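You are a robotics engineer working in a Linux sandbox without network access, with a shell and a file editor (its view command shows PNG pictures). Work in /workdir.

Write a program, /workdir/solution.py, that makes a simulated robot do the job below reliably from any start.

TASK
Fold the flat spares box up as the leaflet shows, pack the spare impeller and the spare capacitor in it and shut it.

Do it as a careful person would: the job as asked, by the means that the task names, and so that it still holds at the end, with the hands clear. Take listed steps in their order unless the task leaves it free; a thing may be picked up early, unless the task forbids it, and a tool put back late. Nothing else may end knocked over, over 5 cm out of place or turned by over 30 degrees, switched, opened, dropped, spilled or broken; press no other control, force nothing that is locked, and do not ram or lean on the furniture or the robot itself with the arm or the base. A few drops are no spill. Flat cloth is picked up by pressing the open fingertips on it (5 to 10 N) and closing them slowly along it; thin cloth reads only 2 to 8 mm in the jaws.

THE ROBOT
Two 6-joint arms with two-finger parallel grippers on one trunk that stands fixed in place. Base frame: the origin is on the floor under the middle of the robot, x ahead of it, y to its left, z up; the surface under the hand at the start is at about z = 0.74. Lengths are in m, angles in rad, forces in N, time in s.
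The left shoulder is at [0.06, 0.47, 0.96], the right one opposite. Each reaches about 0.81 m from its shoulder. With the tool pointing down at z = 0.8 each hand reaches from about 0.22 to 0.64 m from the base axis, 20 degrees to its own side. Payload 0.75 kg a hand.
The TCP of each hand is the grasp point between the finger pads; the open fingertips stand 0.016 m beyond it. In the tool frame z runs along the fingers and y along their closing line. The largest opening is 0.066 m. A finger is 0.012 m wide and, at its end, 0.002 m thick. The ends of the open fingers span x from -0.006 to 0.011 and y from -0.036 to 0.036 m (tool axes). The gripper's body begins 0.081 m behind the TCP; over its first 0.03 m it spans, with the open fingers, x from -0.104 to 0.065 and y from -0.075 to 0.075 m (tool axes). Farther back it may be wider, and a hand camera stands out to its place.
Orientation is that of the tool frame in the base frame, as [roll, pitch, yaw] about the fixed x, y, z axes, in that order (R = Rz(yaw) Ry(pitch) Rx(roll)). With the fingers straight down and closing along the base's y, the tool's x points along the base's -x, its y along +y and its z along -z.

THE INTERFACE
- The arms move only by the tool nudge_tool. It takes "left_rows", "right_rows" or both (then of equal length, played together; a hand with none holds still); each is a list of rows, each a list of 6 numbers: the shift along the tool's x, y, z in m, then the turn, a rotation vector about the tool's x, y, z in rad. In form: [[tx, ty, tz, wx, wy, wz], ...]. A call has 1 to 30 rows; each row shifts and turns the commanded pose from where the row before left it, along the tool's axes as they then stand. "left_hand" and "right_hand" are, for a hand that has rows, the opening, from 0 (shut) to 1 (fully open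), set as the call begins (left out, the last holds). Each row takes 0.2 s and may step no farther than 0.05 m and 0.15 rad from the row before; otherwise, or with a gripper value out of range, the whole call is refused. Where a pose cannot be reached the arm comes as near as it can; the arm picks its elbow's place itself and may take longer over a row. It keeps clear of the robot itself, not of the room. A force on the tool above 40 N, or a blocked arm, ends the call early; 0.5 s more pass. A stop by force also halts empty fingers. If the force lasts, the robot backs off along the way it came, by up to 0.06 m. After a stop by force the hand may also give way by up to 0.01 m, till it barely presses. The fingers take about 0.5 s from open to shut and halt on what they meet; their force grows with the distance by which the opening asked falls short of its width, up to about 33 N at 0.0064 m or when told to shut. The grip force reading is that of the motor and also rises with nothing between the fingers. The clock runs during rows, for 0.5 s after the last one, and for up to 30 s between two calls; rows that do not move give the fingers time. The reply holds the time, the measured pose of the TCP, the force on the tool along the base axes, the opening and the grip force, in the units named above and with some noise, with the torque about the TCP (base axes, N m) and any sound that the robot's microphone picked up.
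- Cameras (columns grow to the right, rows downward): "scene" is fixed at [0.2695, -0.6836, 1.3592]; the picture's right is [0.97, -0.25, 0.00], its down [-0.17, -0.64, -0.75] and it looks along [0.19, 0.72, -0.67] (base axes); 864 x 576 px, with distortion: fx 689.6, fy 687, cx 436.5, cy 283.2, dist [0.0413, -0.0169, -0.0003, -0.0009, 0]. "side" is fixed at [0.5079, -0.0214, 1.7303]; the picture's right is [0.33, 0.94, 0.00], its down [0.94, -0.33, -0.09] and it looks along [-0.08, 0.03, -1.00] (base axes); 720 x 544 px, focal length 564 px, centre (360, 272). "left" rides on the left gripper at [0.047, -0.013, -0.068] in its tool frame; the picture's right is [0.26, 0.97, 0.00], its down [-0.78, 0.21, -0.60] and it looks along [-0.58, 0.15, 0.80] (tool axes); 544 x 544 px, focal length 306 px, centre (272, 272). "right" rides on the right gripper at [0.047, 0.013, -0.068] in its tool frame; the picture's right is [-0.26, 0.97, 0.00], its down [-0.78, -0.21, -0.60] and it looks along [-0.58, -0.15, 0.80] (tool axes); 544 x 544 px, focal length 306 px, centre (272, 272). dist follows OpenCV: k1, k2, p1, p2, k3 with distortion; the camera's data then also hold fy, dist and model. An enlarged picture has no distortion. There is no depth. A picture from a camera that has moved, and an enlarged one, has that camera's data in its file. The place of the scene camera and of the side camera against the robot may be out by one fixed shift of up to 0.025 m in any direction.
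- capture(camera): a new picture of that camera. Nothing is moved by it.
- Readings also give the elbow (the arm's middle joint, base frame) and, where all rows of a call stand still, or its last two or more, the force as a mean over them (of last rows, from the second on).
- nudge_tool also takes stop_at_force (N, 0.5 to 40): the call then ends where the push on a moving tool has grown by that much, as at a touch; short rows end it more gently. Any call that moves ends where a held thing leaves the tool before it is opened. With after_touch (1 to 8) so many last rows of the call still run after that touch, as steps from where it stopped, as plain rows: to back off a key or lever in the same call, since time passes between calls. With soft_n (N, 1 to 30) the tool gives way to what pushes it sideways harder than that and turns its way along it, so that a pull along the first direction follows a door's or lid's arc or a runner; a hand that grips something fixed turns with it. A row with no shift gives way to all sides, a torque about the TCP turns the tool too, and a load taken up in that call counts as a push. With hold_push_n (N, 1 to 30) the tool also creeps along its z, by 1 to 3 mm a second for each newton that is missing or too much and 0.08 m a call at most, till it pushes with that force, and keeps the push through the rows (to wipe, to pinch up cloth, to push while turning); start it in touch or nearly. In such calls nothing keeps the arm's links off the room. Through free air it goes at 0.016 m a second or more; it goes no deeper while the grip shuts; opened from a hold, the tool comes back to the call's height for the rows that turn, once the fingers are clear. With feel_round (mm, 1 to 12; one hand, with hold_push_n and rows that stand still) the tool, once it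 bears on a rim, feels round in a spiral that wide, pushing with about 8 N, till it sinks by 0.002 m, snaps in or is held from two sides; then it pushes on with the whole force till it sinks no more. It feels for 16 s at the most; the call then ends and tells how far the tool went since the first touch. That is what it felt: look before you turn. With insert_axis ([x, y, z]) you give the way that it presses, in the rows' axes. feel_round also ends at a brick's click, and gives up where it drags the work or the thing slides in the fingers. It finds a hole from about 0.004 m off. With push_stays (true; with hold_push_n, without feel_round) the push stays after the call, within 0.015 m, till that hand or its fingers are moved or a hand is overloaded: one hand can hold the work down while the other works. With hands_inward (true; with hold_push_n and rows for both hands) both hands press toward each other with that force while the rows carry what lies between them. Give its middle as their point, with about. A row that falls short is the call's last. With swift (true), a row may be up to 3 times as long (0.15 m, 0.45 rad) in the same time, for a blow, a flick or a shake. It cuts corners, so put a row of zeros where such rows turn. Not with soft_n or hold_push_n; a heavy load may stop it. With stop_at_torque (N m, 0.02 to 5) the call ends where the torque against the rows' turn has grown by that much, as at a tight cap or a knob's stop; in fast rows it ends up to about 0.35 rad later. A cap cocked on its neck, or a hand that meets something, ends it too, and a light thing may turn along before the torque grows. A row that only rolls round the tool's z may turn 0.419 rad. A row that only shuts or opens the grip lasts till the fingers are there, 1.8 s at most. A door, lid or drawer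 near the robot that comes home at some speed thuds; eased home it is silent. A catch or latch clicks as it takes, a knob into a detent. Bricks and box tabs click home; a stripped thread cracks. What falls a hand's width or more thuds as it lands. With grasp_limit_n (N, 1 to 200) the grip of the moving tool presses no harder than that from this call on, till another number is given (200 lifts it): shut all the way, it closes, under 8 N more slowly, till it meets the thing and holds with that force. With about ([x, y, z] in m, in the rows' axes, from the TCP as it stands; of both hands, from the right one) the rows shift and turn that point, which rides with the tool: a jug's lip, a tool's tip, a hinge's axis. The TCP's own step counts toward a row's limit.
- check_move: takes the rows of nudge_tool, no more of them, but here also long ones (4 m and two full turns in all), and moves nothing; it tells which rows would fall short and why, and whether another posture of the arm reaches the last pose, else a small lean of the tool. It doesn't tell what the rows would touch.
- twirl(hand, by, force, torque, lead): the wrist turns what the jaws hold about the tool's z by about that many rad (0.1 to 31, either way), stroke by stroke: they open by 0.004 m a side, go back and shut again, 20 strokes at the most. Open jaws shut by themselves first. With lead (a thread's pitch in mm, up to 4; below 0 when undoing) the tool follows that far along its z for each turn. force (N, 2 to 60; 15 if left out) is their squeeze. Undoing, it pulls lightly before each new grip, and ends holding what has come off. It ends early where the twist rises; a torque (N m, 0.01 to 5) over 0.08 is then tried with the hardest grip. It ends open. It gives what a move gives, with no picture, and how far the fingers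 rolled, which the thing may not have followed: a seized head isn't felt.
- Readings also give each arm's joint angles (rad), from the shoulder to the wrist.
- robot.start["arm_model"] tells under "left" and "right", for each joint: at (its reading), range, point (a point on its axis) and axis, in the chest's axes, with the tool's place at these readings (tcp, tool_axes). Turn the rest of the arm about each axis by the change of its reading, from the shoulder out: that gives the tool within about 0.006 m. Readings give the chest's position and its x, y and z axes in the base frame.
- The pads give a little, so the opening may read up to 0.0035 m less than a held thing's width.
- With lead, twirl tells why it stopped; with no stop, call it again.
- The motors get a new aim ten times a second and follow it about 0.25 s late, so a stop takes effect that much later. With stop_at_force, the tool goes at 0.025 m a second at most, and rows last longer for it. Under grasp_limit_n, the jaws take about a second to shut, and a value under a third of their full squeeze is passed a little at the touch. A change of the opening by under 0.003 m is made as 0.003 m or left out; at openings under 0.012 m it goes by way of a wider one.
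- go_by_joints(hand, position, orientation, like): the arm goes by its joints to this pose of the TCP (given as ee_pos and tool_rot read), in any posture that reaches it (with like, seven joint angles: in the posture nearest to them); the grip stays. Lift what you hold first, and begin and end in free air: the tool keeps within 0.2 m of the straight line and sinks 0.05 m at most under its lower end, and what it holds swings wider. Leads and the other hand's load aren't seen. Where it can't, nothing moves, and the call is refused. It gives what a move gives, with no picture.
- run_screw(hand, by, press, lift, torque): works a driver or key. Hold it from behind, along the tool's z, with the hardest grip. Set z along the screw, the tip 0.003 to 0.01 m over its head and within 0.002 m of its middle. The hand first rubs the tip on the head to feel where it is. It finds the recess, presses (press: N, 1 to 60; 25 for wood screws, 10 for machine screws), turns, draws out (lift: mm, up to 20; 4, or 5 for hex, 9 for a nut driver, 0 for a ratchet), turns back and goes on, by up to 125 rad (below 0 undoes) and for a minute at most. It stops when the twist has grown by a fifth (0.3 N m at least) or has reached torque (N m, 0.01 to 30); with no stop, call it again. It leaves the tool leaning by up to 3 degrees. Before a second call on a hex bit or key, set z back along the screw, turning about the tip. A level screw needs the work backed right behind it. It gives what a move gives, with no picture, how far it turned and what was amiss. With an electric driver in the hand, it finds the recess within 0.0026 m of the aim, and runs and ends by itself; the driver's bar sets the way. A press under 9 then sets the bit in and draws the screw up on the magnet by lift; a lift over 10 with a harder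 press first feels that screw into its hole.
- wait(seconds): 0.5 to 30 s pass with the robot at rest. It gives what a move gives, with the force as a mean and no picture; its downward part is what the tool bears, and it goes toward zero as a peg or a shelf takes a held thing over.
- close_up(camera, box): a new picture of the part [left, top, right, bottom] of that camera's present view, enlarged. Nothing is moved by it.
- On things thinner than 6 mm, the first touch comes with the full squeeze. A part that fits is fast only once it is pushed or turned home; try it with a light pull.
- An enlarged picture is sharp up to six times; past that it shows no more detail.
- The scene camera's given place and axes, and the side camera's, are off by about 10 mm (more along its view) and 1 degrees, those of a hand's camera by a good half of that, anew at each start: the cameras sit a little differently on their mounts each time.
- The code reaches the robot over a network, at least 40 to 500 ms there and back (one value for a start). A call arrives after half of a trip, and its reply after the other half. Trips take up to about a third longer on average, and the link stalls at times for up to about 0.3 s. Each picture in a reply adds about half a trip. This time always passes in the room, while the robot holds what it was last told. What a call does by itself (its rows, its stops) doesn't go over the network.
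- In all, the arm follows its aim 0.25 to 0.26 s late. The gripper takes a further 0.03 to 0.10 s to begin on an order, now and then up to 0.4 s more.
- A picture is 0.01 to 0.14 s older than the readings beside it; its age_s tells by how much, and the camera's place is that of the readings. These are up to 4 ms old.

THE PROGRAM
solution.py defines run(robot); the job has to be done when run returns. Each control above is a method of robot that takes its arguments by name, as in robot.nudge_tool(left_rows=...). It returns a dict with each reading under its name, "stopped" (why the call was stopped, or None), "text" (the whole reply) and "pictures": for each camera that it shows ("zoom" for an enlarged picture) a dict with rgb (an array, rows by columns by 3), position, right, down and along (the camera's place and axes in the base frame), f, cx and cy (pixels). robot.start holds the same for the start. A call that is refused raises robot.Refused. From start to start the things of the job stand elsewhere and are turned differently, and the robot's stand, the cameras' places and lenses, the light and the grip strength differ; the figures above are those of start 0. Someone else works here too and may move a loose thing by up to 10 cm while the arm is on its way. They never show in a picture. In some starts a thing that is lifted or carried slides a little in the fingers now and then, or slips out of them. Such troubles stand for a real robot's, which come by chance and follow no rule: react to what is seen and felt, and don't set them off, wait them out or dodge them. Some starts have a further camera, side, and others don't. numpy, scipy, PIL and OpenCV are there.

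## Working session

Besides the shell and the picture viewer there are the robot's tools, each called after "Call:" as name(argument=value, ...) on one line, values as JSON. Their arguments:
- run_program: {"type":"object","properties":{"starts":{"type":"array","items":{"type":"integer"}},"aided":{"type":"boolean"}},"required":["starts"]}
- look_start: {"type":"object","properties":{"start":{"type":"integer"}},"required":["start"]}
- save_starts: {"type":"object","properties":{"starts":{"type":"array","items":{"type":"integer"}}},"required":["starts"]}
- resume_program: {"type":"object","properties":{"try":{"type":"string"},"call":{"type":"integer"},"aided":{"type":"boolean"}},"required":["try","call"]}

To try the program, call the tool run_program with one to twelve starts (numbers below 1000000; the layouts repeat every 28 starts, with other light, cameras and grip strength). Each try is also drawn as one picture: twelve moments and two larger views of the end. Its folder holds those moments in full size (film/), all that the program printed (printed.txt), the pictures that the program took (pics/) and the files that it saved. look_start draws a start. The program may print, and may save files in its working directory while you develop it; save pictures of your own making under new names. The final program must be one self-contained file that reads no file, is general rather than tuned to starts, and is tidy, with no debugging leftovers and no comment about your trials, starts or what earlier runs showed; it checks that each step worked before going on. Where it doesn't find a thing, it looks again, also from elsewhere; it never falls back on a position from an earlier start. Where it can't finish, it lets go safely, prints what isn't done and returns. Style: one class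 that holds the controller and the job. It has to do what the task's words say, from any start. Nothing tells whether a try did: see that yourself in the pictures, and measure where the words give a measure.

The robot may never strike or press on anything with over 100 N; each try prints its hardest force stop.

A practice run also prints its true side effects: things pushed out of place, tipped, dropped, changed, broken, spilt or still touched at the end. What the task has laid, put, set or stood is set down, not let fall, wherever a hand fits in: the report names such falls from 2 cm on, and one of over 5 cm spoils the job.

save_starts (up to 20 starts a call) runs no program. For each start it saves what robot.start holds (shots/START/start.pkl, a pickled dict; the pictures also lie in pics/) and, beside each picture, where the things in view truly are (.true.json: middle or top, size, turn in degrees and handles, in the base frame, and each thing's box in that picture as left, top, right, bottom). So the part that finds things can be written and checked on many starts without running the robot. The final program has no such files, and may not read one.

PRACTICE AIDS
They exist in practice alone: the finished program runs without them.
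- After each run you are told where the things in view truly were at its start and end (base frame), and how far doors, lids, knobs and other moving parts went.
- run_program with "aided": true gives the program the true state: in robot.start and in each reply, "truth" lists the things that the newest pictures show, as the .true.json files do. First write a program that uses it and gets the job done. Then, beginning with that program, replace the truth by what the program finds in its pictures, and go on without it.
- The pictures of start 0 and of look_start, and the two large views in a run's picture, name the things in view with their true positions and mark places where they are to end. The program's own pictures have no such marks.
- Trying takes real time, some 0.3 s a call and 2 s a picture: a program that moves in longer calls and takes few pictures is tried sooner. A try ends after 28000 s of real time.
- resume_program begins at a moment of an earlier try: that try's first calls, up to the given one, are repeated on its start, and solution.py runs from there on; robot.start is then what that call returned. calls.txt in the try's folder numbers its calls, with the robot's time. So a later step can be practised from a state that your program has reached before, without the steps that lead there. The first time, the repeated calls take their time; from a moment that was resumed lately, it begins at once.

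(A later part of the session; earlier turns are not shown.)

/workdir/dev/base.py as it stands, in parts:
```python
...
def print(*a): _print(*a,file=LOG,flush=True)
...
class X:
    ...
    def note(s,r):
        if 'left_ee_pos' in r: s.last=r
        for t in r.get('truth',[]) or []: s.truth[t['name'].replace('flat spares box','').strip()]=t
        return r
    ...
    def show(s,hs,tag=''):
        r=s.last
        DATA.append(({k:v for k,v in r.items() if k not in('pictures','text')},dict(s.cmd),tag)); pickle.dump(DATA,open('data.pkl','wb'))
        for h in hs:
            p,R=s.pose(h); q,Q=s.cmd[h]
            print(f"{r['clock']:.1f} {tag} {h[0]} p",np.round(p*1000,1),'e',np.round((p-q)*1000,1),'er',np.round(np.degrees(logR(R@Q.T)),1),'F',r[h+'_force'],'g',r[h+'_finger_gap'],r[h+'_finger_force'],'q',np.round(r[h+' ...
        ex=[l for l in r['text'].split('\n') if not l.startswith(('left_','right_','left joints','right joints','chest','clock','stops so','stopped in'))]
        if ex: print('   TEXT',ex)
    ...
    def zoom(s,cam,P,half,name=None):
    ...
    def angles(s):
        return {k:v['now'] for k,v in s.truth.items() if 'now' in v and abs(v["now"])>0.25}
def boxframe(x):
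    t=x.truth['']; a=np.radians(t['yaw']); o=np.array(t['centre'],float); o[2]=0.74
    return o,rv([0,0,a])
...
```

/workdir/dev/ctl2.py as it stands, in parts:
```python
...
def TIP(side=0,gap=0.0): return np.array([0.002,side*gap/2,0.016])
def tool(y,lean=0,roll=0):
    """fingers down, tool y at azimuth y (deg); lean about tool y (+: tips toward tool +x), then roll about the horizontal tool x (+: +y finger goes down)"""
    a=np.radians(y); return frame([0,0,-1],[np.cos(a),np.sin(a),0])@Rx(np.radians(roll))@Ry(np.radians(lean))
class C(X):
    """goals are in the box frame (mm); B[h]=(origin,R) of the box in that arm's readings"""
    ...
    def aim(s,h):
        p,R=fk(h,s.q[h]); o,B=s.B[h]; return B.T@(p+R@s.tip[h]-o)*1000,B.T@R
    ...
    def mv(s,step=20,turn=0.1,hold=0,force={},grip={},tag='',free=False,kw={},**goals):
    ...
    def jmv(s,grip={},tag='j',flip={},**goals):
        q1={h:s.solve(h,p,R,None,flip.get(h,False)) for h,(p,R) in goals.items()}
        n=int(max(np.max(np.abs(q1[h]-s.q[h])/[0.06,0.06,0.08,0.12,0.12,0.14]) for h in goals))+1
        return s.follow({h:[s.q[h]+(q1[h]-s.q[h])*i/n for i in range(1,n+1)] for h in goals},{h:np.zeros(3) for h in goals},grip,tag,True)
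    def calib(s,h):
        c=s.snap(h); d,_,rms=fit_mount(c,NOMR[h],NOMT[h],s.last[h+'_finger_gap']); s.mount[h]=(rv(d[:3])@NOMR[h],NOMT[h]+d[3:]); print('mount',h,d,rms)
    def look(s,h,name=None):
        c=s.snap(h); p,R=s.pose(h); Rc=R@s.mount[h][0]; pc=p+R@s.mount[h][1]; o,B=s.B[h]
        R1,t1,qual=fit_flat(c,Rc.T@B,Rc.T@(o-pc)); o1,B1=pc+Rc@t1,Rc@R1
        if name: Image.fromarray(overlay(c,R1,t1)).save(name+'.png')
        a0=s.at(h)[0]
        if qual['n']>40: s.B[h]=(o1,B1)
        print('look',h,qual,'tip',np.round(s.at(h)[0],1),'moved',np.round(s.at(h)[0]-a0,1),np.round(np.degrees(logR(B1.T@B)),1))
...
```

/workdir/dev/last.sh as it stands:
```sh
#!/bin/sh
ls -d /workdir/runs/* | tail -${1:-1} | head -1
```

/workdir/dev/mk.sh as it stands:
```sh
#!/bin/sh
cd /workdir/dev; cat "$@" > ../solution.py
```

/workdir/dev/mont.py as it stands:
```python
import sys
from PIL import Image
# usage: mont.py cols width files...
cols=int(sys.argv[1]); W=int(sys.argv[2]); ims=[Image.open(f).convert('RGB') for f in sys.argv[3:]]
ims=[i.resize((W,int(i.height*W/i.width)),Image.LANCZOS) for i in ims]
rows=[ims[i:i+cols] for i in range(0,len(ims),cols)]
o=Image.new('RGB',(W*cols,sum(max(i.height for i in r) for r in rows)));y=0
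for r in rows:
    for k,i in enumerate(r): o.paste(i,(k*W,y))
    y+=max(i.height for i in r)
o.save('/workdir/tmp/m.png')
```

Call:
run_program(starts=[5], aided=true)

```text
start 5: the program ran to its end; ended at 99 s after 51 calls; force stops 0; side effects: sp box lid is still touched; picture: runs/014_start5/film.png
truly, at the start (base frame, m): flat spares box middle [0.387, -0.017, 0.741], turned -14.0 degrees; spare impeller middle [0.534, -0.287, 0.752], turned -124.0 degrees; flat spares box inside top [0.387, -0.015, 0.743], turned -14.0 degrees; spare capacitor middle [0.41, 0.456, 0.752], turned 113.0 degrees; flat spares box inner wall middle [0.349, -0.166, 0.741], turned to 0.0 degrees (shut 90.0, open 0.0); flat spares box wall top middle [0.355, -0.14, 0.741], turned to -0.0 degrees (shut 90.0, open 0.0); flat spares box front wall middle [0.362, -0.114, 0.741], turned to -0.0 degrees (shut 90.0, open 0.0); flat spares box right front ear middle [0.478, -0.146, 0.741], turned to -0.0 degrees (shut 90.0, open 0.0); flat spares box left front ear middle [0.245, -0.087, 0.741], turned to -0.0 degrees (shut 90.0, open 0.0); flat spares box right side middle [0.503, -0.047, 0.741], turned to 0.0 degrees (shut 90.0, open 0.0); flat spares box left lid wing middle [0.329, 0.202, 0.741], turned to 0.0 degrees (shut 90.0, open 0.0); flat spares box left back ear middle [0.295, 0.109, 0.741], turned to 0.0 degrees (shut 90.0, open 0.0); flat spares box lid middle [0.435, 0.172, 0.741], turned to 0.0 degrees (shut 90.0, open 0.0); flat spares box left side middle [0.27, 0.012, 0.741], turned to 0.0 degrees (shut 90.0, open 0.0); flat spares box back wall middle [0.411, 0.08, 0.741], turned to -0.0 degrees (shut 90.0, open 0.0); flat spares box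 lid flap middle [0.457, 0.26, 0.741], turned to 0.0 degrees (shut 90.0, open 0.0)
truly, at the end (base frame, m): flat spares box middle [0.419, -0.036, 0.742], turned -14.0 degrees; spare impeller middle [0.534, -0.287, 0.752], turned -124.0 degrees; flat spares box inside top [0.419, -0.034, 0.743], turned -14.0 degrees; spare capacitor middle [0.41, 0.456, 0.752], turned 113.0 degrees; flat spares box lid middle [0.467, 0.154, 0.741], turned to 0.1 degrees (shut 90.0, open 0.0); flat spares box left lid wing middle [0.362, 0.184, 0.742], turned to 0.3 degrees (shut 90.0, open 0.0); flat spares box left side middle [0.303, -0.006, 0.748], turned to 16.2 degrees (shut 90.0, open 0.0); flat spares box back wall middle [0.444, 0.061, 0.741], turned to -0.1 degrees (shut 90.0, open 0.0); flat spares box left front ear middle [0.278, -0.105, 0.748], turned to -0.2 degrees (shut 90.0, open 0.0); flat spares box left back ear middle [0.328, 0.09, 0.748], turned to -0.0 degrees (shut 90.0, open 0.0); flat spares box lid flap middle [0.49, 0.241, 0.741], turned to 0.1 degrees (shut 90.0, open 0.0); flat spares box front wall middle [0.394, -0.133, 0.742], turned to 0.0 degrees (shut 90.0, open 0.0); flat spares box wall top middle [0.387, -0.159, 0.742], turned to -0.0 degrees (shut 90.0, open 0.0); flat spares box inner wall middle [0.381, -0.184, 0.742], turned to 0.0 degrees (shut 90.0, open 0.0); flat spares box right lid wing middle [0.574, 0.129, 0.742], turned to 0.1 degrees (shut 90.0, open 0.0); flat spares box right back ear middle [0.56, 0.031, 0.742], turned to 0.3 degrees (shut 90.0, open 0.0)
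truly, parts that move: flat spares box inner wall turns from 90 (shut) to 0 (open) degrees: 0 at the start, 0 to 0 on the way, 0 at the end; flat spares box wall top turns from 90 (shut) to 0 (open) degrees: -0 at the start, -0 to -0 on the way, -0 at the end; flat spares box front wall turns from 90 (shut) to 0 (open) degrees: -0 at the start, -0.3 to 0.5 on the way, 0 at the end; flat spares box right front ear turns from 90 (shut) to 0 (open) degrees: -0 at the start, -0 to -0 on the way, -0 at the end; flat spares box left front ear turns from 90 (shut) to 0 (open) degrees: -0 at the start, -0.2 to -0 on the way, -0.2 at the end; flat spares box right side turns from 90 (shut) to 0 (open) degrees: 0 at the start, 0 to 0 on the way, 0 at the end; flat spares box left lid wing turns from 90 (shut) to 0 (open) degrees: 0 at the start, 0 to 0.3 on the way, 0.3 at the end; flat spares box left back ear turns from 90 (shut) to 0 (open) degrees: 0 at the start, 0 to 0 on the way, -0 at the end
```

```bash
cd /workdir; d=$(dev/last.sh); cat $d/log.txt | cut -c1-260; python3 dev/mont.py 4 420 $d/z0.png $d/z1.png $d/z60.png $d/z75.png $d/z90.png $d/z105.png $d/z120.png $d/z135.png
```

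```text
j l [-23.8 201.8  82.2] e [-3.8  1.8 -7.8] [ 0.3  1.  -0.2] F [-10   3   1] g 66.0 0 | {} [387. -17. 741.] -14.0 0
j r [-118.4  -45.    62.3] e [ 0.6 -5.  -7.7] [-1.   0.2  0.4] F [-1 -5  2] g 66.0 0 | {} [387. -17. 741.] -14.0 0
mount right [ 0.0054 -0.0073 -0.0029 -0.0049  0.0028 -0.0061] 0.06248511216181849
look right {'n': 183, 'share': np.float64(0.91), 'rms': 0.31} tip [-119.7  -42.8   62.3] moved [-1.2  2.2  0. ] [ 0.1 -1.9  2.7]
mount left [-0.001   0.0056 -0.0039 -0.0035 -0.0008  0.0065] 0.06046494926255656
look left {'n': 77, 'share': np.float64(0.9), 'rms': 0.3} tip [-23.2 199.3  82.3] moved [ 0.6 -2.5  0.2] [0.3 0.4 3.5]
look right {'n': 178, 'share': np.float64(0.89), 'rms': 0.35} tip [-82.7 -39.5  29. ] moved [-1.4 -0.2  0. ] [0.1 0.1 0.1]
look right {'n': 180, 'share': np.float64(0.87), 'rms': 0.37} tip [-82.8 -39.8  15.8] moved [-0.7  0.1  0.1] [-0.  0. -0.]
press r [-80.8 -40.4   4.5] e [ 0.2 -0.4  1.5] [ 0.1  0.2 -0. ] F [ 3  5 25] g 65.6 0 | {} [387. -17. 741.] -14.0 0
close r [-87.  -40.5   3.7] e [-6.  -0.5  0.7] [ 0.   0.6 -0. ] F [-4 -1 21] g 52.4 8 | {} [384. -17. 741.] -14.0 0
roll -10 r [-93.3 -39.    5. ] e [-5.5  1.   2.5] [ 0.3 -0.1  0.6] F [-7 -7 13] g 51.7 8 | {'left side': 14.9} [384. -16. 741.] -14.0 0
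roll -20 r [-92.2 -37.9   6.1] e [-4.4  2.1  3.5] [ 0.2 -0.5  1.2] F [-9 -8 16] g 50.8 8 | {'left side': 25.6} [385. -16. 741.] -14.0 0
roll -30 r [-91.4 -37.2   7. ] e [-3.7  2.8  4.4] [ 0.3 -1.   1.8] F [-9 -7 19] g 49.5 8 | {'left side': 35.8} [386. -16. 741.] -13.0 0
roll -40 r [-92.  -37.7   7.1] e [-4.2  2.3  4.5] [ 0.6 -1.7  2. ] F [-12  -6  19] g 45.1 8 | {'left side': 43.2} [387. -16. 741.] -13.0 0
roll -48 r [-91.7 -37.5   7. ] e [-3.9  2.5  4.5] [ 0.7 -1.8  2.3] F [-12  -9  23] g 43.6 9 | {'left side': 49.2} [388. -16. 741.] -12.0 0
open r [-93.9 -36.5  13.7] e [-6.1  3.5 11.1] [0.6 0.3 1.2] F [-9 -5 17] g 63.1 0 | {'front wall': 0.5, 'left lid wing': 0.3, 'left side': 21.0} [392. -18. 742.] -14.0 0
wait r [-93.3 -36.2  13.5] e [-5.5  3.8 11. ] [0.6 0.5 0.8] F [-7 -3 18] g 62.9 0 | {'front wall': 0.4, 'left lid wing': 0.3, 'left side': 21.0} [393. -19. 742.] -14.0 0
up r [-65.4 -41.9  57.9] e [ 2.3 -1.9 -4.6] [-0.7 -0.2  0.3] F [-1  0 -5] g 65.6 0 | {'front wall': -0.3, 'left lid wing': 0.3, 'left side': 20.9, 'right back ear': 0.3} [418. -35. 742.] -14.0 0
hold l [-19.1 168.2   4.2] e [ 0.9 -1.8  1.2] [-0.1 -0.4 -0.5] F [-12   4  16] g 0.0 22 | {'left lid wing': 0.3, 'left side': 20.9, 'right back ear': 0.3} [418. -35. 742.] -14.0 0
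push 60 r [-121.3  -42.6   35.1] e [ 0.5 -2.6 -1.5] [-0.4 -0.1  0.4] F [ 0 -1 -5] g 65.6 0 | {'left lid wing': 0.3, 'left side': 18.8, 'right back ear': 0.3} [418. -35. 742.] -14.0 0
back r [-137.4  -42.1   70.8] e [-0.6 -2.1 -0.9] [-0.5 -0.4 -0.2] F [ 1 -1 -6] g 65.6 0 | {'left lid wing': 0.3, 'left side': 18.8, 'right back ear': 0.3} [418. -35. 742.] -14.0 0
push 75 r [-107.9  -41.8   39. ] e [ 2.4 -1.8 -2.4] [-0.2 -0.1  0.1] F [-1 -2 -4] g 65.6 0 | {'left lid wing': 0.3, 'left side': 16.3, 'right back ear': 0.3} [418. -35. 742.] -14.0 0
back r [-124.   -41.8   74.7] e [ 1.3 -1.8 -1.7] [-0.5 -0.2 -0.4] F [ 1  0 -5] g 65.6 0 | {'left lid wing': 0.3, 'left side': 16.3, 'right back ear': 0.3} [418. -35. 742.] -14.0 0
push 90 r [-95.3 -42.3  41. ] e [ 2.7 -2.3 -2. ] [-0.4 -0.2  0.4] F [ -3 -11   1] g 65.6 0 | {'left lid wing': 0.3, 'left side': 16.3, 'right back ear': 0.3} [418. -35. 742.] -14.0 0
back r [-112.8  -40.7   74.1] e [ 0.2 -0.7 -3.9] [-0.9 -0.1 -0.2] F [ 1  0 -4] g 65.6 0 | {'left lid wing': 0.3, 'left side': 16.3, 'right back ear': 0.3} [419. -35. 742.] -14.0 0
push 105 r [-83.7 -42.7  39.7] e [ 2.  -2.7 -1.7] [-0.7 -0.1  0.9] F [ -4 -12   0] g 65.6 0 | {'left lid wing': 0.3, 'left side': 16.3, 'right back ear': 0.3} [419. -36. 742.] -14.0 0
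back r [-100.1  -41.8   72.3] e [ 0.6 -1.8 -4.1] [-0.9 -0.1  0.1] F [-1 -1 -6] g 65.6 0 | {'left lid wing': 0.3, 'left side': 16.3, 'right back ear': 0.3} [419. -36. 742.] -14.0 0
push 120 r [-71.2 -43.1  34.9] e [ 3.1 -3.1 -1.8] [-0.8 -0.1  0.5] F [ -4 -12   1] g 65.6 0 | {'left lid wing': 0.3, 'left side': 16.2, 'right back ear': 0.3} [419. -36. 742.] -14.0 0
back r [-86.9 -43.1  66.7] e [ 2.4 -3.1 -5. ] [-0.8  0.   0.1] F [ 4  9 -3] g 65.6 0 | {'left lid wing': 0.3, 'left side': 16.2, 'right back ear': 0.3} [419. -36. 742.] -14.0 0
push 135 r [-62.2 -42.2  27.3] e [ 2.2 -2.2 -1.8] [-0.3 -0.2  0.5] F [ -4 -11   2] g 65.6 0 | {'left lid wing': 0.3, 'left side': 16.2, 'right back ear': 0.3} [419. -36. 742.] -14.0 0
back r [-78.7 -42.5  59.2] e [ 0.7 -2.5 -4.8] [-1.  -0.1 -0.1] F [ 4 12 -5] g 65.6 0 | {'left lid wing': 0.3, 'left side': 16.2, 'right back ear': 0.3} [419. -36. 742.] -14.0 0
```

View /workdir/tmp/m.png

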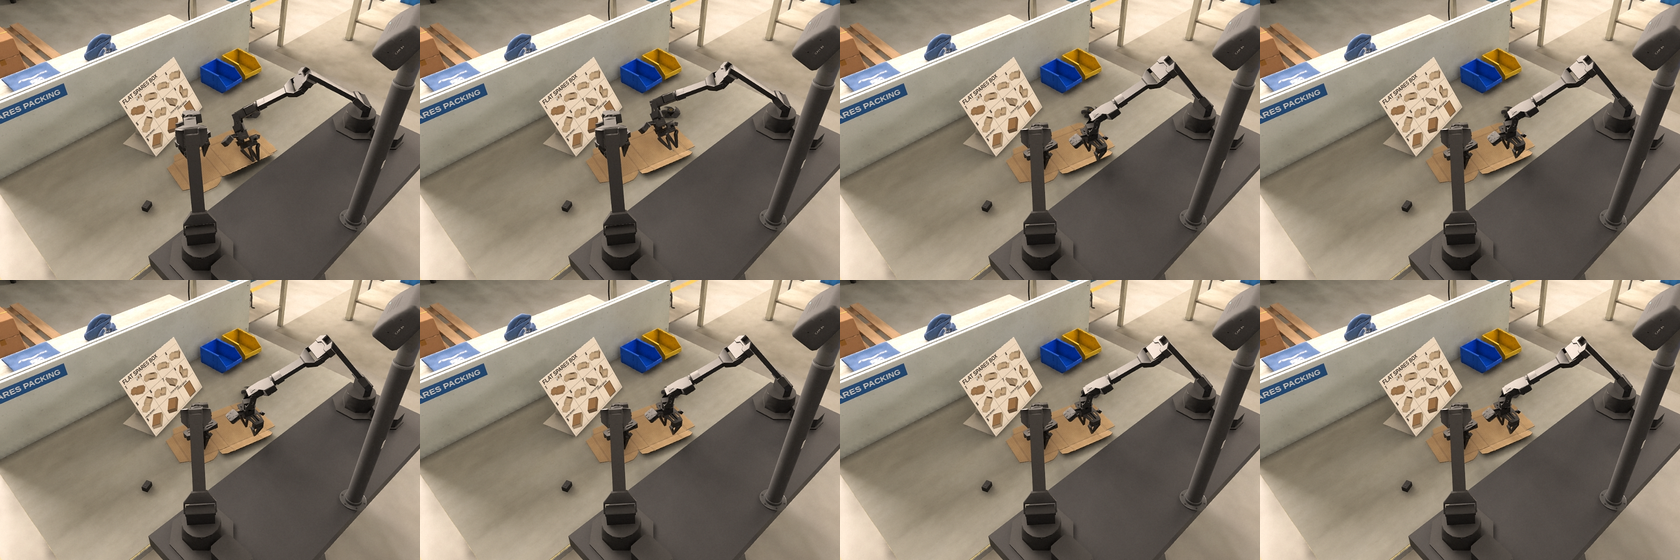

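```bash
cd /workdir; cat >> dev/ctl2.py <<'E'
def true_box(x):
    o,B=boxframe(x); t=x.truth
    return o,B
def keep(x,h):
    o,B=true_box(x); o1,B1=x.B[h]; x.corr=getattr(x,'corr',{}); x.corr[h]=(o1-B1@B.T@o,B1@B.T)
def retruth(x):
    o,B=true_box(x)
    for h,(t,R) in x.corr.items(): x.B[h]=(t+R@o,R@B)
E
cat > dev/e8.py <<'E'
def run(robot):
    x=C(robot); h='right'; Y=-40
    x.jmv(left=([-20,200,90],tool(90,10)),right=([-119,Y,70],tool(180)))
    x.calib(h); x.look(h,'a'); x.calib('left'); x.look('left'); keep(x,'left')
    def z(n): x.zoom('side',x.B[h][0],0.2,n)
    def place(p,R0,g=66):
        x.tip[h]=TIP(-1,g/1000)
        x.mv(right=([*p,25],R0),free=True,grip={h:g},tag=None); x.look(h); keep(x,h)
        x.mv(right=([*p,8],R0),free=True,step=5,tag=None)
    R0=tool(180,0,4)
    place([-81,Y],R0)
    x.mv(right=([-81,Y,3],R0),step=3,hold=2,force={h:[0,0,-12]},tag='press')
    x.mv(right=(None,None),hold=3,grip={h:0},kw={'grasp_limit_n':10},tag=f'close')
    x.tip[h]=TIP(-1,x.last[h+'_finger_gap'])
    x.mv(right=(None,tool(180,0,-48)),turn=0.05,force={h:[0,0,-5]},tag=f'roll')
    x.mv(right=(x.aim(h)[0]+[0,0,6],None),force={h:[0,0,0]},step=3,tag='up')
    x.mv(right=(x.aim(h)[0]+[0,0,30],None),grip={h:66},step=4,tag='up')
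    x.mv(right=(x.aim(h)[0]+[10,0,40],None),tag='up'); retruth(x)
    x.mv(left=([-20,170,15],None),grip={'left':0},free=True,tag=None)
    x.mv(left=([-20,170,3],None),step=3,hold=2,force={'left':[0,0,-12]},tag='hold')
    x.mv(right=([-90,Y,80],tool(180)),free=True,tag=None)
    x.tip[h]=TIP(1,0.066)
    def edge(a,r=47.5): a=np.radians(a); return np.array([-96.5-r*np.cos(a),Y,1.5+r*np.sin(a)])
    for goal in (65,80,95,110,125,140,155):
        a0=x.truth['left side']['now']; retruth(x)
        p=edge(a0); x.mv(right=[(np.r_[p[0]-10,Y,75],tool(180)),(np.r_[p[0]-10,Y,max(p[2]-9,4)],None)],free=True,tag=None)
        x.mv(right=[(edge(a,47.5 if a<70 else 42)+[-1.5+4*(a<50),0,-6 if a<70 else 0],None) for a in np.linspace(a0,goal,10)],step=4,tag=f'push {goal}')
        z(f'z{goal}')
        p=x.aim(h)[0]; x.mv(right=[(p+[-12,0,8],None),(p+[-40,0,15],None),(p+[-40,0,45],None)],tag='back',step=8,hold=3)
E
cd dev; ./mk.sh base.py kin.py vis.py fing.py ctl2.py e8.py
```

```text
(no output)
```

Call:
run_program(starts=[5], aided=true)

```text
start 5: the program ran to its end; ended at 103 s after 47 calls; force stops 0; side effects: sp box lid is still touched; picture: runs/015_start5/film.png
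truly, at the start (base frame, m): flat spares box middle [0.387, -0.017, 0.741], turned -14.0 degrees; spare impeller middle [0.534, -0.287, 0.752], turned -124.0 degrees; flat spares box inside top [0.387, -0.015, 0.743], turned -14.0 degrees; spare capacitor middle [0.41, 0.456, 0.752], turned 113.0 degrees; flat spares box inner wall middle [0.349, -0.166, 0.741], turned to 0.0 degrees (shut 90.0, open 0.0); flat spares box wall top middle [0.355, -0.14, 0.741], turned to -0.0 degrees (shut 90.0, open 0.0); flat spares box front wall middle [0.362, -0.114, 0.741], turned to -0.0 degrees (shut 90.0, open 0.0); flat spares box right front ear middle [0.478, -0.146, 0.741], turned to -0.0 degrees (shut 90.0, open 0.0); flat spares box left front ear middle [0.245, -0.087, 0.741], turned to -0.0 degrees (shut 90.0, open 0.0); flat spares box right side middle [0.503, -0.047, 0.741], turned to 0.0 degrees (shut 90.0, open 0.0); flat spares box left lid wing middle [0.329, 0.202, 0.741], turned to 0.0 degrees (shut 90.0, open 0.0); flat spares box left back ear middle [0.295, 0.109, 0.741], turned to 0.0 degrees (shut 90.0, open 0.0); flat spares box lid middle [0.435, 0.172, 0.741], turned to 0.0 degrees (shut 90.0, open 0.0); flat spares box left side middle [0.27, 0.012, 0.741], turned to 0.0 degrees (shut 90.0, open 0.0); flat spares box back wall middle [0.411, 0.08, 0.741], turned to -0.0 degrees (shut 90.0, open 0.0); flat spares box lid flap middle [0.457, 0.26, 0.741], turned to 0.0 degrees (shut 90.0, open 0.0)
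truly, at the end (base frame, m): flat spares box middle [0.436, -0.017, 0.742], turned -3.0 degrees; spare impeller middle [0.534, -0.287, 0.752], turned -124.0 degrees; flat spares box inside top [0.436, -0.015, 0.743], turned -3.0 degrees; spare capacitor middle [0.41, 0.456, 0.752], turned 113.0 degrees; flat spares box lid middle [0.447, 0.178, 0.741], turned to 0.1 degrees (shut 90.0, open 0.0); flat spares box left side middle [0.335, -0.011, 0.765], turned to 79.0 degrees (shut 90.0, open 0.0); flat spares box back wall middle [0.441, 0.084, 0.741], turned to -0.1 degrees (shut 90.0, open 0.0); flat spares box left front ear middle [0.329, -0.113, 0.765], turned to -0.7 degrees (shut 90.0, open 0.0); flat spares box left lid wing middle [0.337, 0.188, 0.742], turned to 0.2 degrees (shut 90.0, open 0.0); flat spares box left back ear middle [0.34, 0.089, 0.764], turned to -0.6 degrees (shut 90.0, open 0.0); flat spares box front wall middle [0.43, -0.117, 0.742], turned to 0.2 degrees (shut 90.0, open 0.0); flat spares box lid flap middle [0.452, 0.269, 0.741], turned to 0.0 degrees (shut 90.0, open 0.0); flat spares box wall top middle [0.429, -0.144, 0.742], turned to -0.1 degrees (shut 90.0, open 0.0); flat spares box right lid wing middle [0.556, 0.175, 0.742], turned to 0.1 degrees (shut 90.0, open 0.0); flat spares box inner wall middle [0.427, -0.17, 0.742], turned to -0.1 degrees (shut 90.0, open 0.0); flat spares box right back ear middle [0.561, 0.076, 0.742], turned to 1.2 degrees (shut 90.0, open 0.0)
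truly, parts that move: flat spares box inner wall turns from 90 (shut) to 0 (open) degrees: 0 at the start, -0.1 to 0 on the way, -0.1 at the end; flat spares box wall top turns from 90 (shut) to 0 (open) degrees: -0 at the start, -0.1 to -0 on the way, -0.1 at the end; flat spares box front wall turns from 90 (shut) to 0 (open) degrees: -0 at the start, -0.2 to 0.5 on the way, 0.2 at the end; flat spares box right front ear turns from 90 (shut) to 0 (open) degrees: -0 at the start, -0 to -0 on the way, -0 at the end; flat spares box left front ear turns from 90 (shut) to 0 (open) degrees: -0 at the start, -8.4 to -0 on the way, -0.7 at the end; flat spares box right side turns from 90 (shut) to 0 (open) degrees: 0 at the start, 0 to 0 on the way, 0 at the end; flat spares box left lid wing turns from 90 (shut) to 0 (open) degrees: 0 at the start, 0 to 0.2 on the way, 0.2 at the end; flat spares box left back ear turns from 90 (shut) to 0 (open) degrees: 0 at the start, -8.5 to 0 on the way, -0.6 at the end
```

```bash
cd /workdir; d=$(dev/last.sh); cat $d/log.txt | cut -c1-220 | tail -n +7
```

```text
look right {'n': 178, 'share': np.float64(0.88), 'rms': 0.35} tip [-82.8 -39.4  24.9] moved [-1.3 -0.5 -0. ] [0.  0.2 0. ]
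press r [-82.4 -40.7   4.7] e [-1.4 -0.7  1.7] [0. 0. 0.] F [ 2 -7 20] g 65.8 0 | {} [387. -17. 741.] -14.0 0
close r [-91.1 -40.6   3.5] e [-10.1  -0.6   0.5] [-0.3  0.4  0.2] F [-5 -6 22] g 45.8 8 | {} [383. -17. 742.] -15.0 0
roll r [-94.7 -35.9   9.4] e [-3.6  4.1  7.1] [ 1.  -1.2  1.6] F [-11  -6  17] g 44.0 8 | {'left side': 50.2} [387. -15. 741.] -13.0 0
STOP stopped in row 3 (right hand): the held thing left the tool; the commanded pose is now the measured one
up r [-90.4 -41.7  10. ] e [ 0.7 -1.7  1.7] [-0.5  0.  -0.1] F [ 3  3 -1] g 15.6 0 | {'left side': 21.5} [392. -18. 741.] -13.0 0
up r [-87.5 -40.5  46.7] e [2.9 1.2 6.7] [ 0.2 -0.5 -0.5] F [ 6 13 -7] g 65.6 0 | {'left side': 21.5} [396. -17. 741.] -13.0 0
up r [-77.6 -41.5  86.9] e [2.8 0.2 6.8] [ 0.2 -0.5 -0.4] F [-1 -1 -4] g 65.6 0 | {'left side': 21.5} [396. -17. 741.] -13.0 0
hold l [-20.8 167.7   3.2] e [-0.8 -2.3  0.2] [ 0.   0.  -0.4] F [-7  3 19] g 0.0 26 | {'left side': 21.5} [397. -18. 742.] -13.0 0
push 65 r [-125.2  -42.5   36.5] e [-7.1 -2.5 -2. ] [-0.8  0.8  0.8] F [-5 -1 -6] g 66.0 2 | {'lid': 1.9, 'left side': 42.2, 'back wall': 0.6, 'right back ear': 0.7} [404. -20. 746.] -12.0 2
back r [-159.2  -41.3   82.9] e [-1.2 -1.3 -0.7] [-0.3  0.  -0.2] F [ 0  0 -5] g 65.6 0 | {'lid': 0.3, 'left side': 22.2, 'back wall': -0.3, 'right back ear': 1.3} [405. -20. 742.] -12.0 0
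push 80 r [-112.3  -43.3   41. ] e [-7.  -3.3 -1.8] [-0.9  0.7  0.9] F [ -8 -13   1] g 66.0 2 | {'lid': 1.8, 'left side': 52.4, 'back wall': 1.3, 'right back ear': 1.4} [417. -20. 747.] -8.0 3
back r [-146.3  -42.7   85.8] e [-1.  -2.7 -2.1] [-0.8  0.  -0.3] F [ 0 -1 -6] g 65.6 0 | {'left side': 24.5, 'right back ear': 1.2} [418. -20. 742.] -8.0 0
push 95 r [-100.2  -43.3   41.2] e [-5.9 -3.3 -2.2] [-1.   0.5  1.1] F [-10 -15   3] g 66.0 1 | {'left side': 65.0, 'back wall': 0.6, 'right back ear': 1.4} [433. -17. 742.] -4.0 1
back r [-134.9  -41.2   85.2] e [-0.5 -1.2 -3.1] [-0.4  0.  -0.3] F [-1 -1 -5] g 65.6 0 | {'front wall': 0.5, 'left side': 30.7, 'right back ear': 1.3} [433. -17. 742.] -4.0 0
push 110 r [-89.1 -38.7  43.1] e [-5.5  1.3  2.2] [-0.1  0.2  0.6] F [-10 -10   4] g 66.0 1 | {'front wall': 0.5, 'left side': 102.3, 'right back ear': 1.3} [434. -17. 741.] -4.0 0
back r [-125.1  -41.5   82.6] e [-1.4 -1.5 -3.4] [-0.4  0.1 -0.2] F [-1 -1 -7] g 65.6 0 | {'front wall': 0.3, 'left side': 51.7, 'right back ear': 1.3} [434. -17. 742.] -4.0 0
push 125 r [-77.3 -39.8  38.8] e [-3.4  0.2  2.9] [0.2 0.3 0.5] F [ -9 -11   4] g 66.0 1 | {'front wall': 0.3, 'left side': 123.1, 'right back ear': 1.3} [434. -17. 742.] -4.0 0
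back r [-114.1  -42.1   77.8] e [-0.2 -2.1 -3.1] [-0.5  0.2 -0. ] F [ 1  3 -4] g 65.6 0 | {'left side': 62.9, 'right back ear': 1.3} [434. -17. 742.] -4.0 0
push 140 r [-70.1 -38.9  32.8] e [-4.3  1.1  4.3] [0.2 0.5 1.2] F [-8 -8  9] g 66.0 1 | {'left front ear': -1.6, 'left back ear': -1.5, 'left side': 136.7, 'right back ear': 1.3} [434. -17. 741.] -4.0 0
back r [-107.7  -42.4   69.7] e [-1.8 -2.4 -3.8] [-0.6  0.2  0.1] F [ 1  1 -6] g 65.6 0 | {'left front ear': -1.1, 'left back ear': -1.1, 'left side': 72.2, 'right back ear': 1.3} [434. -17. 742.] -4.0 0
push 155 r [-65.3 -38.   30.3] e [-5.4  2.  11.1] [0.1 0.4 2.1] F [-15 -16  17] g 66.0 2 | {'front wall': 0.3, 'left front ear': -7.9, 'left back ear': -8.0, 'left side': 141.6, 'right back ear': 1.2} [436. -17. 741.] -3
back r [-101.7  -40.1   59.9] e [-1.7 -0.1 -4.3] [-0.7  0.5  0.1] F [-1 -1 -5] g 65.6 0 | {'left front ear': -0.7, 'left back ear': -0.6, 'left side': 79.0, 'right back ear': 1.2} [436. -17. 742.] -3.0 0
```

```bash
cd /workdir; cat > dev/e9.py <<'E'
def run(robot):
    x=C(robot); h='right'; Y=-50
    x.jmv(left=([-20,300,200],tool(90,10)),right=([-119,Y,70],tool(180)))
    x.calib(h); x.look(h,'a')
    def z(n): x.zoom('side',x.B[h][0]+x.B[h][1]@[-.1,-.05,0],0.1,n)
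    def gap(): return x.last[h+'_finger_gap']
    def place(p,R0,g=66):
        x.tip[h]=TIP(-1,g/1000)
        x.mv(right=([*p,25],R0),free=True,grip={h:g},tag=None); x.look(h); keep(x,h)
        x.mv(right=([*p,8],R0),free=True,step=5,tag=None)
    R0=tool(180,0,4)
    place([-81,Y],R0)
    x.mv(right=([-81,Y,3],R0),step=3,hold=2,force={h:[0,0,-10]},tag='press')
    for k in range(4):
        x.mv(right=(None,None),hold=3,grip={h:0},kw={'grasp_limit_n':10},tag=f'close')
        if gap()<0.012: break
        x.tip[h]=TIP(-1,gap())
        for a in (-25,-46):
            x.mv(right=(None,tool(180,0,a)),turn=0.06,force={h:[0,0,-4]},tag=f'roll')
        x.tip[h]=TIP(-1,gap())
        if gap()<0.012: break
        x.mv(right=(None,tool(180,0,-26)),turn=0.08,force={h:[0,0,-6]},tag=f'back')
        p=x.aim(h)[0]; x.tip[h]=TIP(-1,0.060)
        x.mv(right=(p,None),grip={h:60},step=2,hold=1,tag='open')
        x.mv(right=(p,tool(180,0,0)),turn=0.08,force={h:[0,0,-10]},tag=f'back')
    z('z0'); x.tip[h]=TIP(0); retruth(x)
    x.mv(right=(None,tool(180,0,-45)),turn=0.06,force={h:[0,0,-2]},tag=f'over'); z('z1')
    x.note(robot.wait(seconds=30)); x.show([h],'wait')
    x.mv(right=(None,tool(180,0,12)),turn=0.08,force={h:[0,0,0]},tag=f'back')
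    x.mv(right=(None,None),hold=3,grip={h:30},tag='open')
    x.mv(right=(x.aim(h)[0]+[-12,0,70],None),tag='up'); z('z2')
    x.note(robot.wait(seconds=30)); x.show([h],'wait')
E
cd dev; python3 - <<'E'
s=open('base.py').read()
s=s.replace('abs(v["now"])>0.25','abs(v["now"])>2')
open('base.py','w').write(s)
E
./mk.sh base.py kin.py vis.py fing.py ctl2.py e9.py
```

```text
(no output)
```

Call:
run_program(starts=[5], aided=true)

```text
start 5: the program ran to its end; ended at 91 s after 21 calls; force stops 0; side effects: none; picture: runs/016_start5/film.png
truly, at the start (base frame, m): flat spares box middle [0.387, -0.017, 0.741], turned -14.0 degrees; spare impeller middle [0.534, -0.287, 0.752], turned -124.0 degrees; flat spares box inside top [0.387, -0.015, 0.743], turned -14.0 degrees; spare capacitor middle [0.41, 0.456, 0.752], turned 113.0 degrees; flat spares box inner wall middle [0.349, -0.166, 0.741], turned to 0.0 degrees (shut 90.0, open 0.0); flat spares box wall top middle [0.355, -0.14, 0.741], turned to -0.0 degrees (shut 90.0, open 0.0); flat spares box front wall middle [0.362, -0.114, 0.741], turned to -0.0 degrees (shut 90.0, open 0.0); flat spares box right front ear middle [0.478, -0.146, 0.741], turned to -0.0 degrees (shut 90.0, open 0.0); flat spares box left front ear middle [0.245, -0.087, 0.741], turned to -0.0 degrees (shut 90.0, open 0.0); flat spares box right side middle [0.503, -0.047, 0.741], turned to 0.0 degrees (shut 90.0, open 0.0); flat spares box left lid wing middle [0.329, 0.202, 0.741], turned to 0.0 degrees (shut 90.0, open 0.0); flat spares box left back ear middle [0.295, 0.109, 0.741], turned to 0.0 degrees (shut 90.0, open 0.0); flat spares box lid middle [0.435, 0.172, 0.741], turned to 0.0 degrees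 (shut 90.0, open 0.0); flat spares box left side middle [0.27, 0.012, 0.741], turned to 0.0 degrees (shut 90.0, open 0.0); flat spares box back wall middle [0.411, 0.08, 0.741], turned to -0.0 degrees (shut 90.0, open 0.0); flat spares box lid flap middle [0.457, 0.26, 0.741], turned to 0.0 degrees (shut 90.0, open 0.0)
truly, at the end (base frame, m): flat spares box middle [0.384, -0.019, 0.742], turned -14.0 degrees; spare impeller middle [0.534, -0.287, 0.752], turned -124.0 degrees; flat spares box inside top [0.384, -0.017, 0.743], turned -14.0 degrees; spare capacitor middle [0.41, 0.456, 0.752], turned 113.0 degrees; flat spares box left side middle [0.268, 0.01, 0.745], turned to 8.2 degrees (shut 90.0, open 0.0); flat spares box left front ear middle [0.243, -0.089, 0.745], turned to 0.0 degrees (shut 90.0, open 0.0); flat spares box front wall middle [0.36, -0.116, 0.742], turned to 0.1 degrees (shut 90.0, open 0.0); flat spares box left back ear middle [0.292, 0.107, 0.745], turned to 0.0 degrees (shut 90.0, open 0.0); flat spares box wall top middle [0.353, -0.142, 0.742], turned to -0.0 degrees (shut 90.0, open 0.0); flat spares box inner wall middle [0.347, -0.168, 0.742], turned to -0.0 degrees (shut 90.0, open 0.0); flat spares box lid flap middle [0.453, 0.258, 0.741], turned to -0.0 degrees (shut 90.0, open 0.0); flat spares box back wall middle [0.408, 0.078, 0.742], turned to -0.0 degrees (shut 90.0, open 0.0); flat spares box lid middle [0.431, 0.171, 0.741], turned to 0.0 degrees (shut 90.0, open 0.0); flat spares box left lid wing middle [0.325, 0.2, 0.742], turned to 0.0 degrees (shut 90.0, open 0.0); flat spares box right lid wing middle [0.539, 0.147, 0.742], turned to 0.0 degrees (shut 90.0, open 0.0); flat spares box right side middle [0.501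, -0.048, 0.742], turned to 0.0 degrees (shut 90.0, open 0.0)
truly, parts that move: flat spares box inner wall turns from 90 (shut) to 0 (open) degrees: 0 at the start, 0 to 0 on the way, -0 at the end; flat spares box wall top turns from 90 (shut) to 0 (open) degrees: -0 at the start, -0 to -0 on the way, -0 at the end; flat spares box front wall turns from 90 (shut) to 0 (open) degrees: -0 at the start, -0 to 0.1 on the way, 0.1 at the end; flat spares box right front ear turns from 90 (shut) to 0 (open) degrees: -0 at the start, -0 to -0 on the way, 0 at the end; flat spares box left front ear turns from 90 (shut) to 0 (open) degrees: -0 at the start, -0 to -0 on the way, 0 at the end; flat spares box right side turns from 90 (shut) to 0 (open) degrees: 0 at the start, 0 to 0 on the way, 0 at the end; flat spares box left lid wing turns from 90 (shut) to 0 (open) degrees: 0 at the start, 0 to 0 on the way, 0 at the end; flat spares box left back ear turns from 90 (shut) to 0 (open) degrees: 0 at the start, 0 to 0 on the way, 0 at the end
```

```bash
cd /workdir; d=$(dev/last.sh); cat $d/log.txt | cut -c1-200 | tail -n +6
```

```text
press r [-82.2 -51.9   4.5] e [-1.2 -1.9  1.5] [-0.5 -0.   0.5] F [ 0 -3 23] g 65.8 0 | {} [387. -17. 741.] -14.0 0
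close r [-88.2 -51.8   3.1] e [-7.2 -1.8  0.1] [-0.6  0.6  0.5] F [ -4 -12  20] g 49.5 9 | {} [384. -17. 742.] -15.0 0
roll r [-87.9 -48.7   3.6] e [1.3 1.3 1.2] [ 0.5 -0.3  1.2] F [-2 -4  7] g 33.4 0 | {'left side': 8.2} [388. -16. 741.] -14.0 0
roll r [-83.9 -55.3  -5.7] e [ 5.4 -5.3 -8.1] [-0.6 -1.8  1. ] F [-5 -9  3] g 0.0 16 | {'left side': 8.2} [384. -19. 742.] -14.0 0
over r [-101.5  -50.9   11.6] e [ 2.5 -3.6 -8.7] [-0.9 -1.   0.5] F [ 7 11 -6] g 0.0 15 | {'left side': 8.2} [384. -19. 742.] -14.0 0
wait r [-101.8  -49.2   17.3] e [ 2.1 -1.9 -3. ] [-0.3 -1.4  0.5] F [ 1  3 -2] g 0.0 16 | {'left side': 8.2} [384. -19. 742.] -14.0 0
back r [-103.7  -46.7   18.8] e [ 0.3  0.7 -1.4] [ 0.1  0.3 -0. ] F [ 2 11 -4] g 0.0 15 | {'left side': 8.2} [384. -19. 742.] -14.0 0
open r [-102.8  -46.6   19.4] e [ 1.2  0.7 -0.9] [ 0.1 -0.1 -0.1] F [ 2  8 -4] g 29.9 0 | {'left side': 8.2} [384. -19. 742.] -14.0 0
up r [-116.9  -49.    86.5] e [-0.9 -1.7 -3.7] [-0.2  0.4  0.4] F [ 0 -1 -5] g 29.9 0 | {'left side': 8.2} [384. -19. 742.] -14.0 0
wait r [-118.5  -45.2   95.2] e [-2.5  2.1  5. ] [0.7 0.4 0.5] F [ 0  4 -2] g 29.9 0 | {'left side': 8.2} [384. -19. 742.] -14.0 0
```

```bash
cd /workdir; cat > dev/e10.py <<'E'
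def run(robot):
    x=C(robot); h='right'; Y=-40
    x.jmv(left=([-20,300,200],tool(90,10)),right=([-119,Y,70],tool(180)))
    x.calib(h); x.look(h,'a')
    def gap(): return x.last[h+'_finger_gap']
    def place(p,R0,g=66):
        x.tip[h]=TIP(-1,g/1000)
        x.mv(right=([*p,22],R0),free=True,grip={h:g},force={h:[0,0,0]},tag=None); x.look(h); keep(x,h)
        x.mv(right=([*p,8],R0),free=True,step=5,tag=None)
    out=[]
    for f,sq,lean,r0 in ((16,4,0,4),(16,6,0,4),(16,8,0,4),(16,12,0,4),(16,18,0,4),(8,4,0,4),(8,8,0,4),(16,6,0,2.5),(16,6,0,6),(16,6,-20,4),(16,10,-20,4),(16,6,20,4)):
        R0=tool(180,lean,r0)
        place([-81,Y],R0)
        x.mv(right=([-81,Y,3],R0),step=3,hold=1,force={h:[0,0,-f]},tag=None); F=x.last[h+'_force'][2]
        x.mv(right=(None,None),hold=3,grip={h:0},kw={'grasp_limit_n':sq},tag=None); g0=gap(),x.last[h+'_finger_force']
        x.tip[h]=TIP(-1,gap())
        x.mv(right=(None,tool(180,lean,-7)),turn=0.04,tag=None)
        out.append(f'{f,sq,lean,r0} F {F} gap {g0} -> {gap(),x.last[h+"_finger_force"]} F {x.last[h+"_force"][2]} angle {x.truth["left side"]["now"]}')
        p=x.aim(h)[0]; x.tip[h]=TIP(-1,gap()+.004)
        x.mv(right=(p,None),grip={h:gap()*1000+4},hold=1,force={h:[0,0,-2]},tag=None)
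        x.mv(right=(p+[0,0,20],None),force={h:[0,0,0]},step=7,tag=None)
    print('\n'.join(out))
E
cd dev; ./mk.sh base.py kin.py vis.py fing.py ctl2.py e10.py
```

```text
(no output)
```

Call:
run_program(starts=[5], aided=true)

```text
start 5: the program crashed; ended at 64 s after 41 calls; force stops 0; side effects: none; picture: runs/017_start5/film.png
truly, at the start (base frame, m): flat spares box middle [0.387, -0.017, 0.741], turned -14.0 degrees; spare impeller middle [0.534, -0.287, 0.752], turned -124.0 degrees; flat spares box inside top [0.387, -0.015, 0.743], turned -14.0 degrees; spare capacitor middle [0.41, 0.456, 0.752], turned 113.0 degrees; flat spares box inner wall middle [0.349, -0.166, 0.741], turned to 0.0 degrees (shut 90.0, open 0.0); flat spares box wall top middle [0.355, -0.14, 0.741], turned to -0.0 degrees (shut 90.0, open 0.0); flat spares box front wall middle [0.362, -0.114, 0.741], turned to -0.0 degrees (shut 90.0, open 0.0); flat spares box right front ear middle [0.478, -0.146, 0.741], turned to -0.0 degrees (shut 90.0, open 0.0); flat spares box left front ear middle [0.245, -0.087, 0.741], turned to -0.0 degrees (shut 90.0, open 0.0); flat spares box right side middle [0.503, -0.047, 0.741], turned to 0.0 degrees (shut 90.0, open 0.0); flat spares box left lid wing middle [0.329, 0.202, 0.741], turned to 0.0 degrees (shut 90.0, open 0.0); flat spares box left back ear middle [0.295, 0.109, 0.741], turned to 0.0 degrees (shut 90.0, open 0.0); flat spares box lid middle [0.435, 0.172, 0.741], turned to 0.0 degrees (shut 90.0, open 0.0); flat spares box left side middle [0.27, 0.012, 0.741], turned to 0.0 degrees (shut 90.0, open 0.0); flat spares box back wall middle [0.411, 0.08, 0.741], turned to -0.0 degrees (shut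 90.0, open 0.0); flat spares box lid flap middle [0.457, 0.26, 0.741], turned to 0.0 degrees (shut 90.0, open 0.0)
truly, at the end (base frame, m): flat spares box middle [0.382, -0.016, 0.742], turned -14.0 degrees; spare impeller middle [0.534, -0.287, 0.752], turned -124.0 degrees; flat spares box inside top [0.383, -0.014, 0.743], turned -14.0 degrees; spare capacitor middle [0.41, 0.456, 0.752], turned 113.0 degrees; flat spares box left side middle [0.266, 0.014, 0.742], turned to 0.1 degrees (shut 90.0, open 0.0); flat spares box left front ear middle [0.241, -0.086, 0.742], turned to 0.0 degrees (shut 90.0, open 0.0); flat spares box front wall middle [0.358, -0.113, 0.742], turned to 0.1 degrees (shut 90.0, open 0.0); flat spares box left back ear middle [0.29, 0.11, 0.742], turned to 0.0 degrees (shut 90.0, open 0.0); flat spares box wall top middle [0.351, -0.139, 0.742], turned to -0.0 degrees (shut 90.0, open 0.0); flat spares box inner wall middle [0.345, -0.165, 0.742], turned to -0.0 degrees (shut 90.0, open 0.0); flat spares box back wall middle [0.407, 0.081, 0.741], turned to -0.0 degrees (shut 90.0, open 0.0); flat spares box lid flap middle [0.452, 0.261, 0.742], turned to 0.0 degrees (shut 90.0, open 0.0); flat spares box lid middle [0.43, 0.174, 0.742], turned to 0.0 degrees (shut 90.0, open 0.0); flat spares box left lid wing middle [0.324, 0.203, 0.742], turned to 0.0 degrees (shut 90.0, open 0.0); flat spares box right side middle [0.499, -0.045, 0.741], turned to -0.0 degrees (shut 90.0, open 0.0); flat spares box right front ear middle [0.474, -0.144, 0.742], turned to 0.0 degrees (shut 90.0, open 0.0)
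truly, parts that move: flat spares box inner wall turns from 90 (shut) to 0 (open) degrees: 0 at the start, 0 to 0 on the way, -0 at the end; flat spares box wall top turns from 90 (shut) to 0 (open) degrees: -0 at the start, -0 to -0 on the way, -0 at the end; flat spares box front wall turns from 90 (shut) to 0 (open) degrees: -0 at the start, -0 to 0.2 on the way, 0.1 at the end; flat spares box right front ear turns from 90 (shut) to 0 (open) degrees: -0 at the start, -0 to -0 on the way, 0 at the end; flat spares box left front ear turns from 90 (shut) to 0 (open) degrees: -0 at the start, -0 to -0 on the way, 0 at the end; flat spares box right side turns from 90 (shut) to 0 (open) degrees: 0 at the start, 0 to 0 on the way, -0 at the end; flat spares box left lid wing turns from 90 (shut) to 0 (open) degrees: 0 at the start, 0 to 0 on the way, 0 at the end; flat spares box left back ear turns from 90 (shut) to 0 (open) degrees: 0 at the start, 0 to 0 on the way, 0 at the end
short
```

```bash
cd /workdir; d=$(dev/last.sh); cat $d/log.txt | cut -c1-200 | grep -v ^look | tail -n +4
```

```text
(no output)
```

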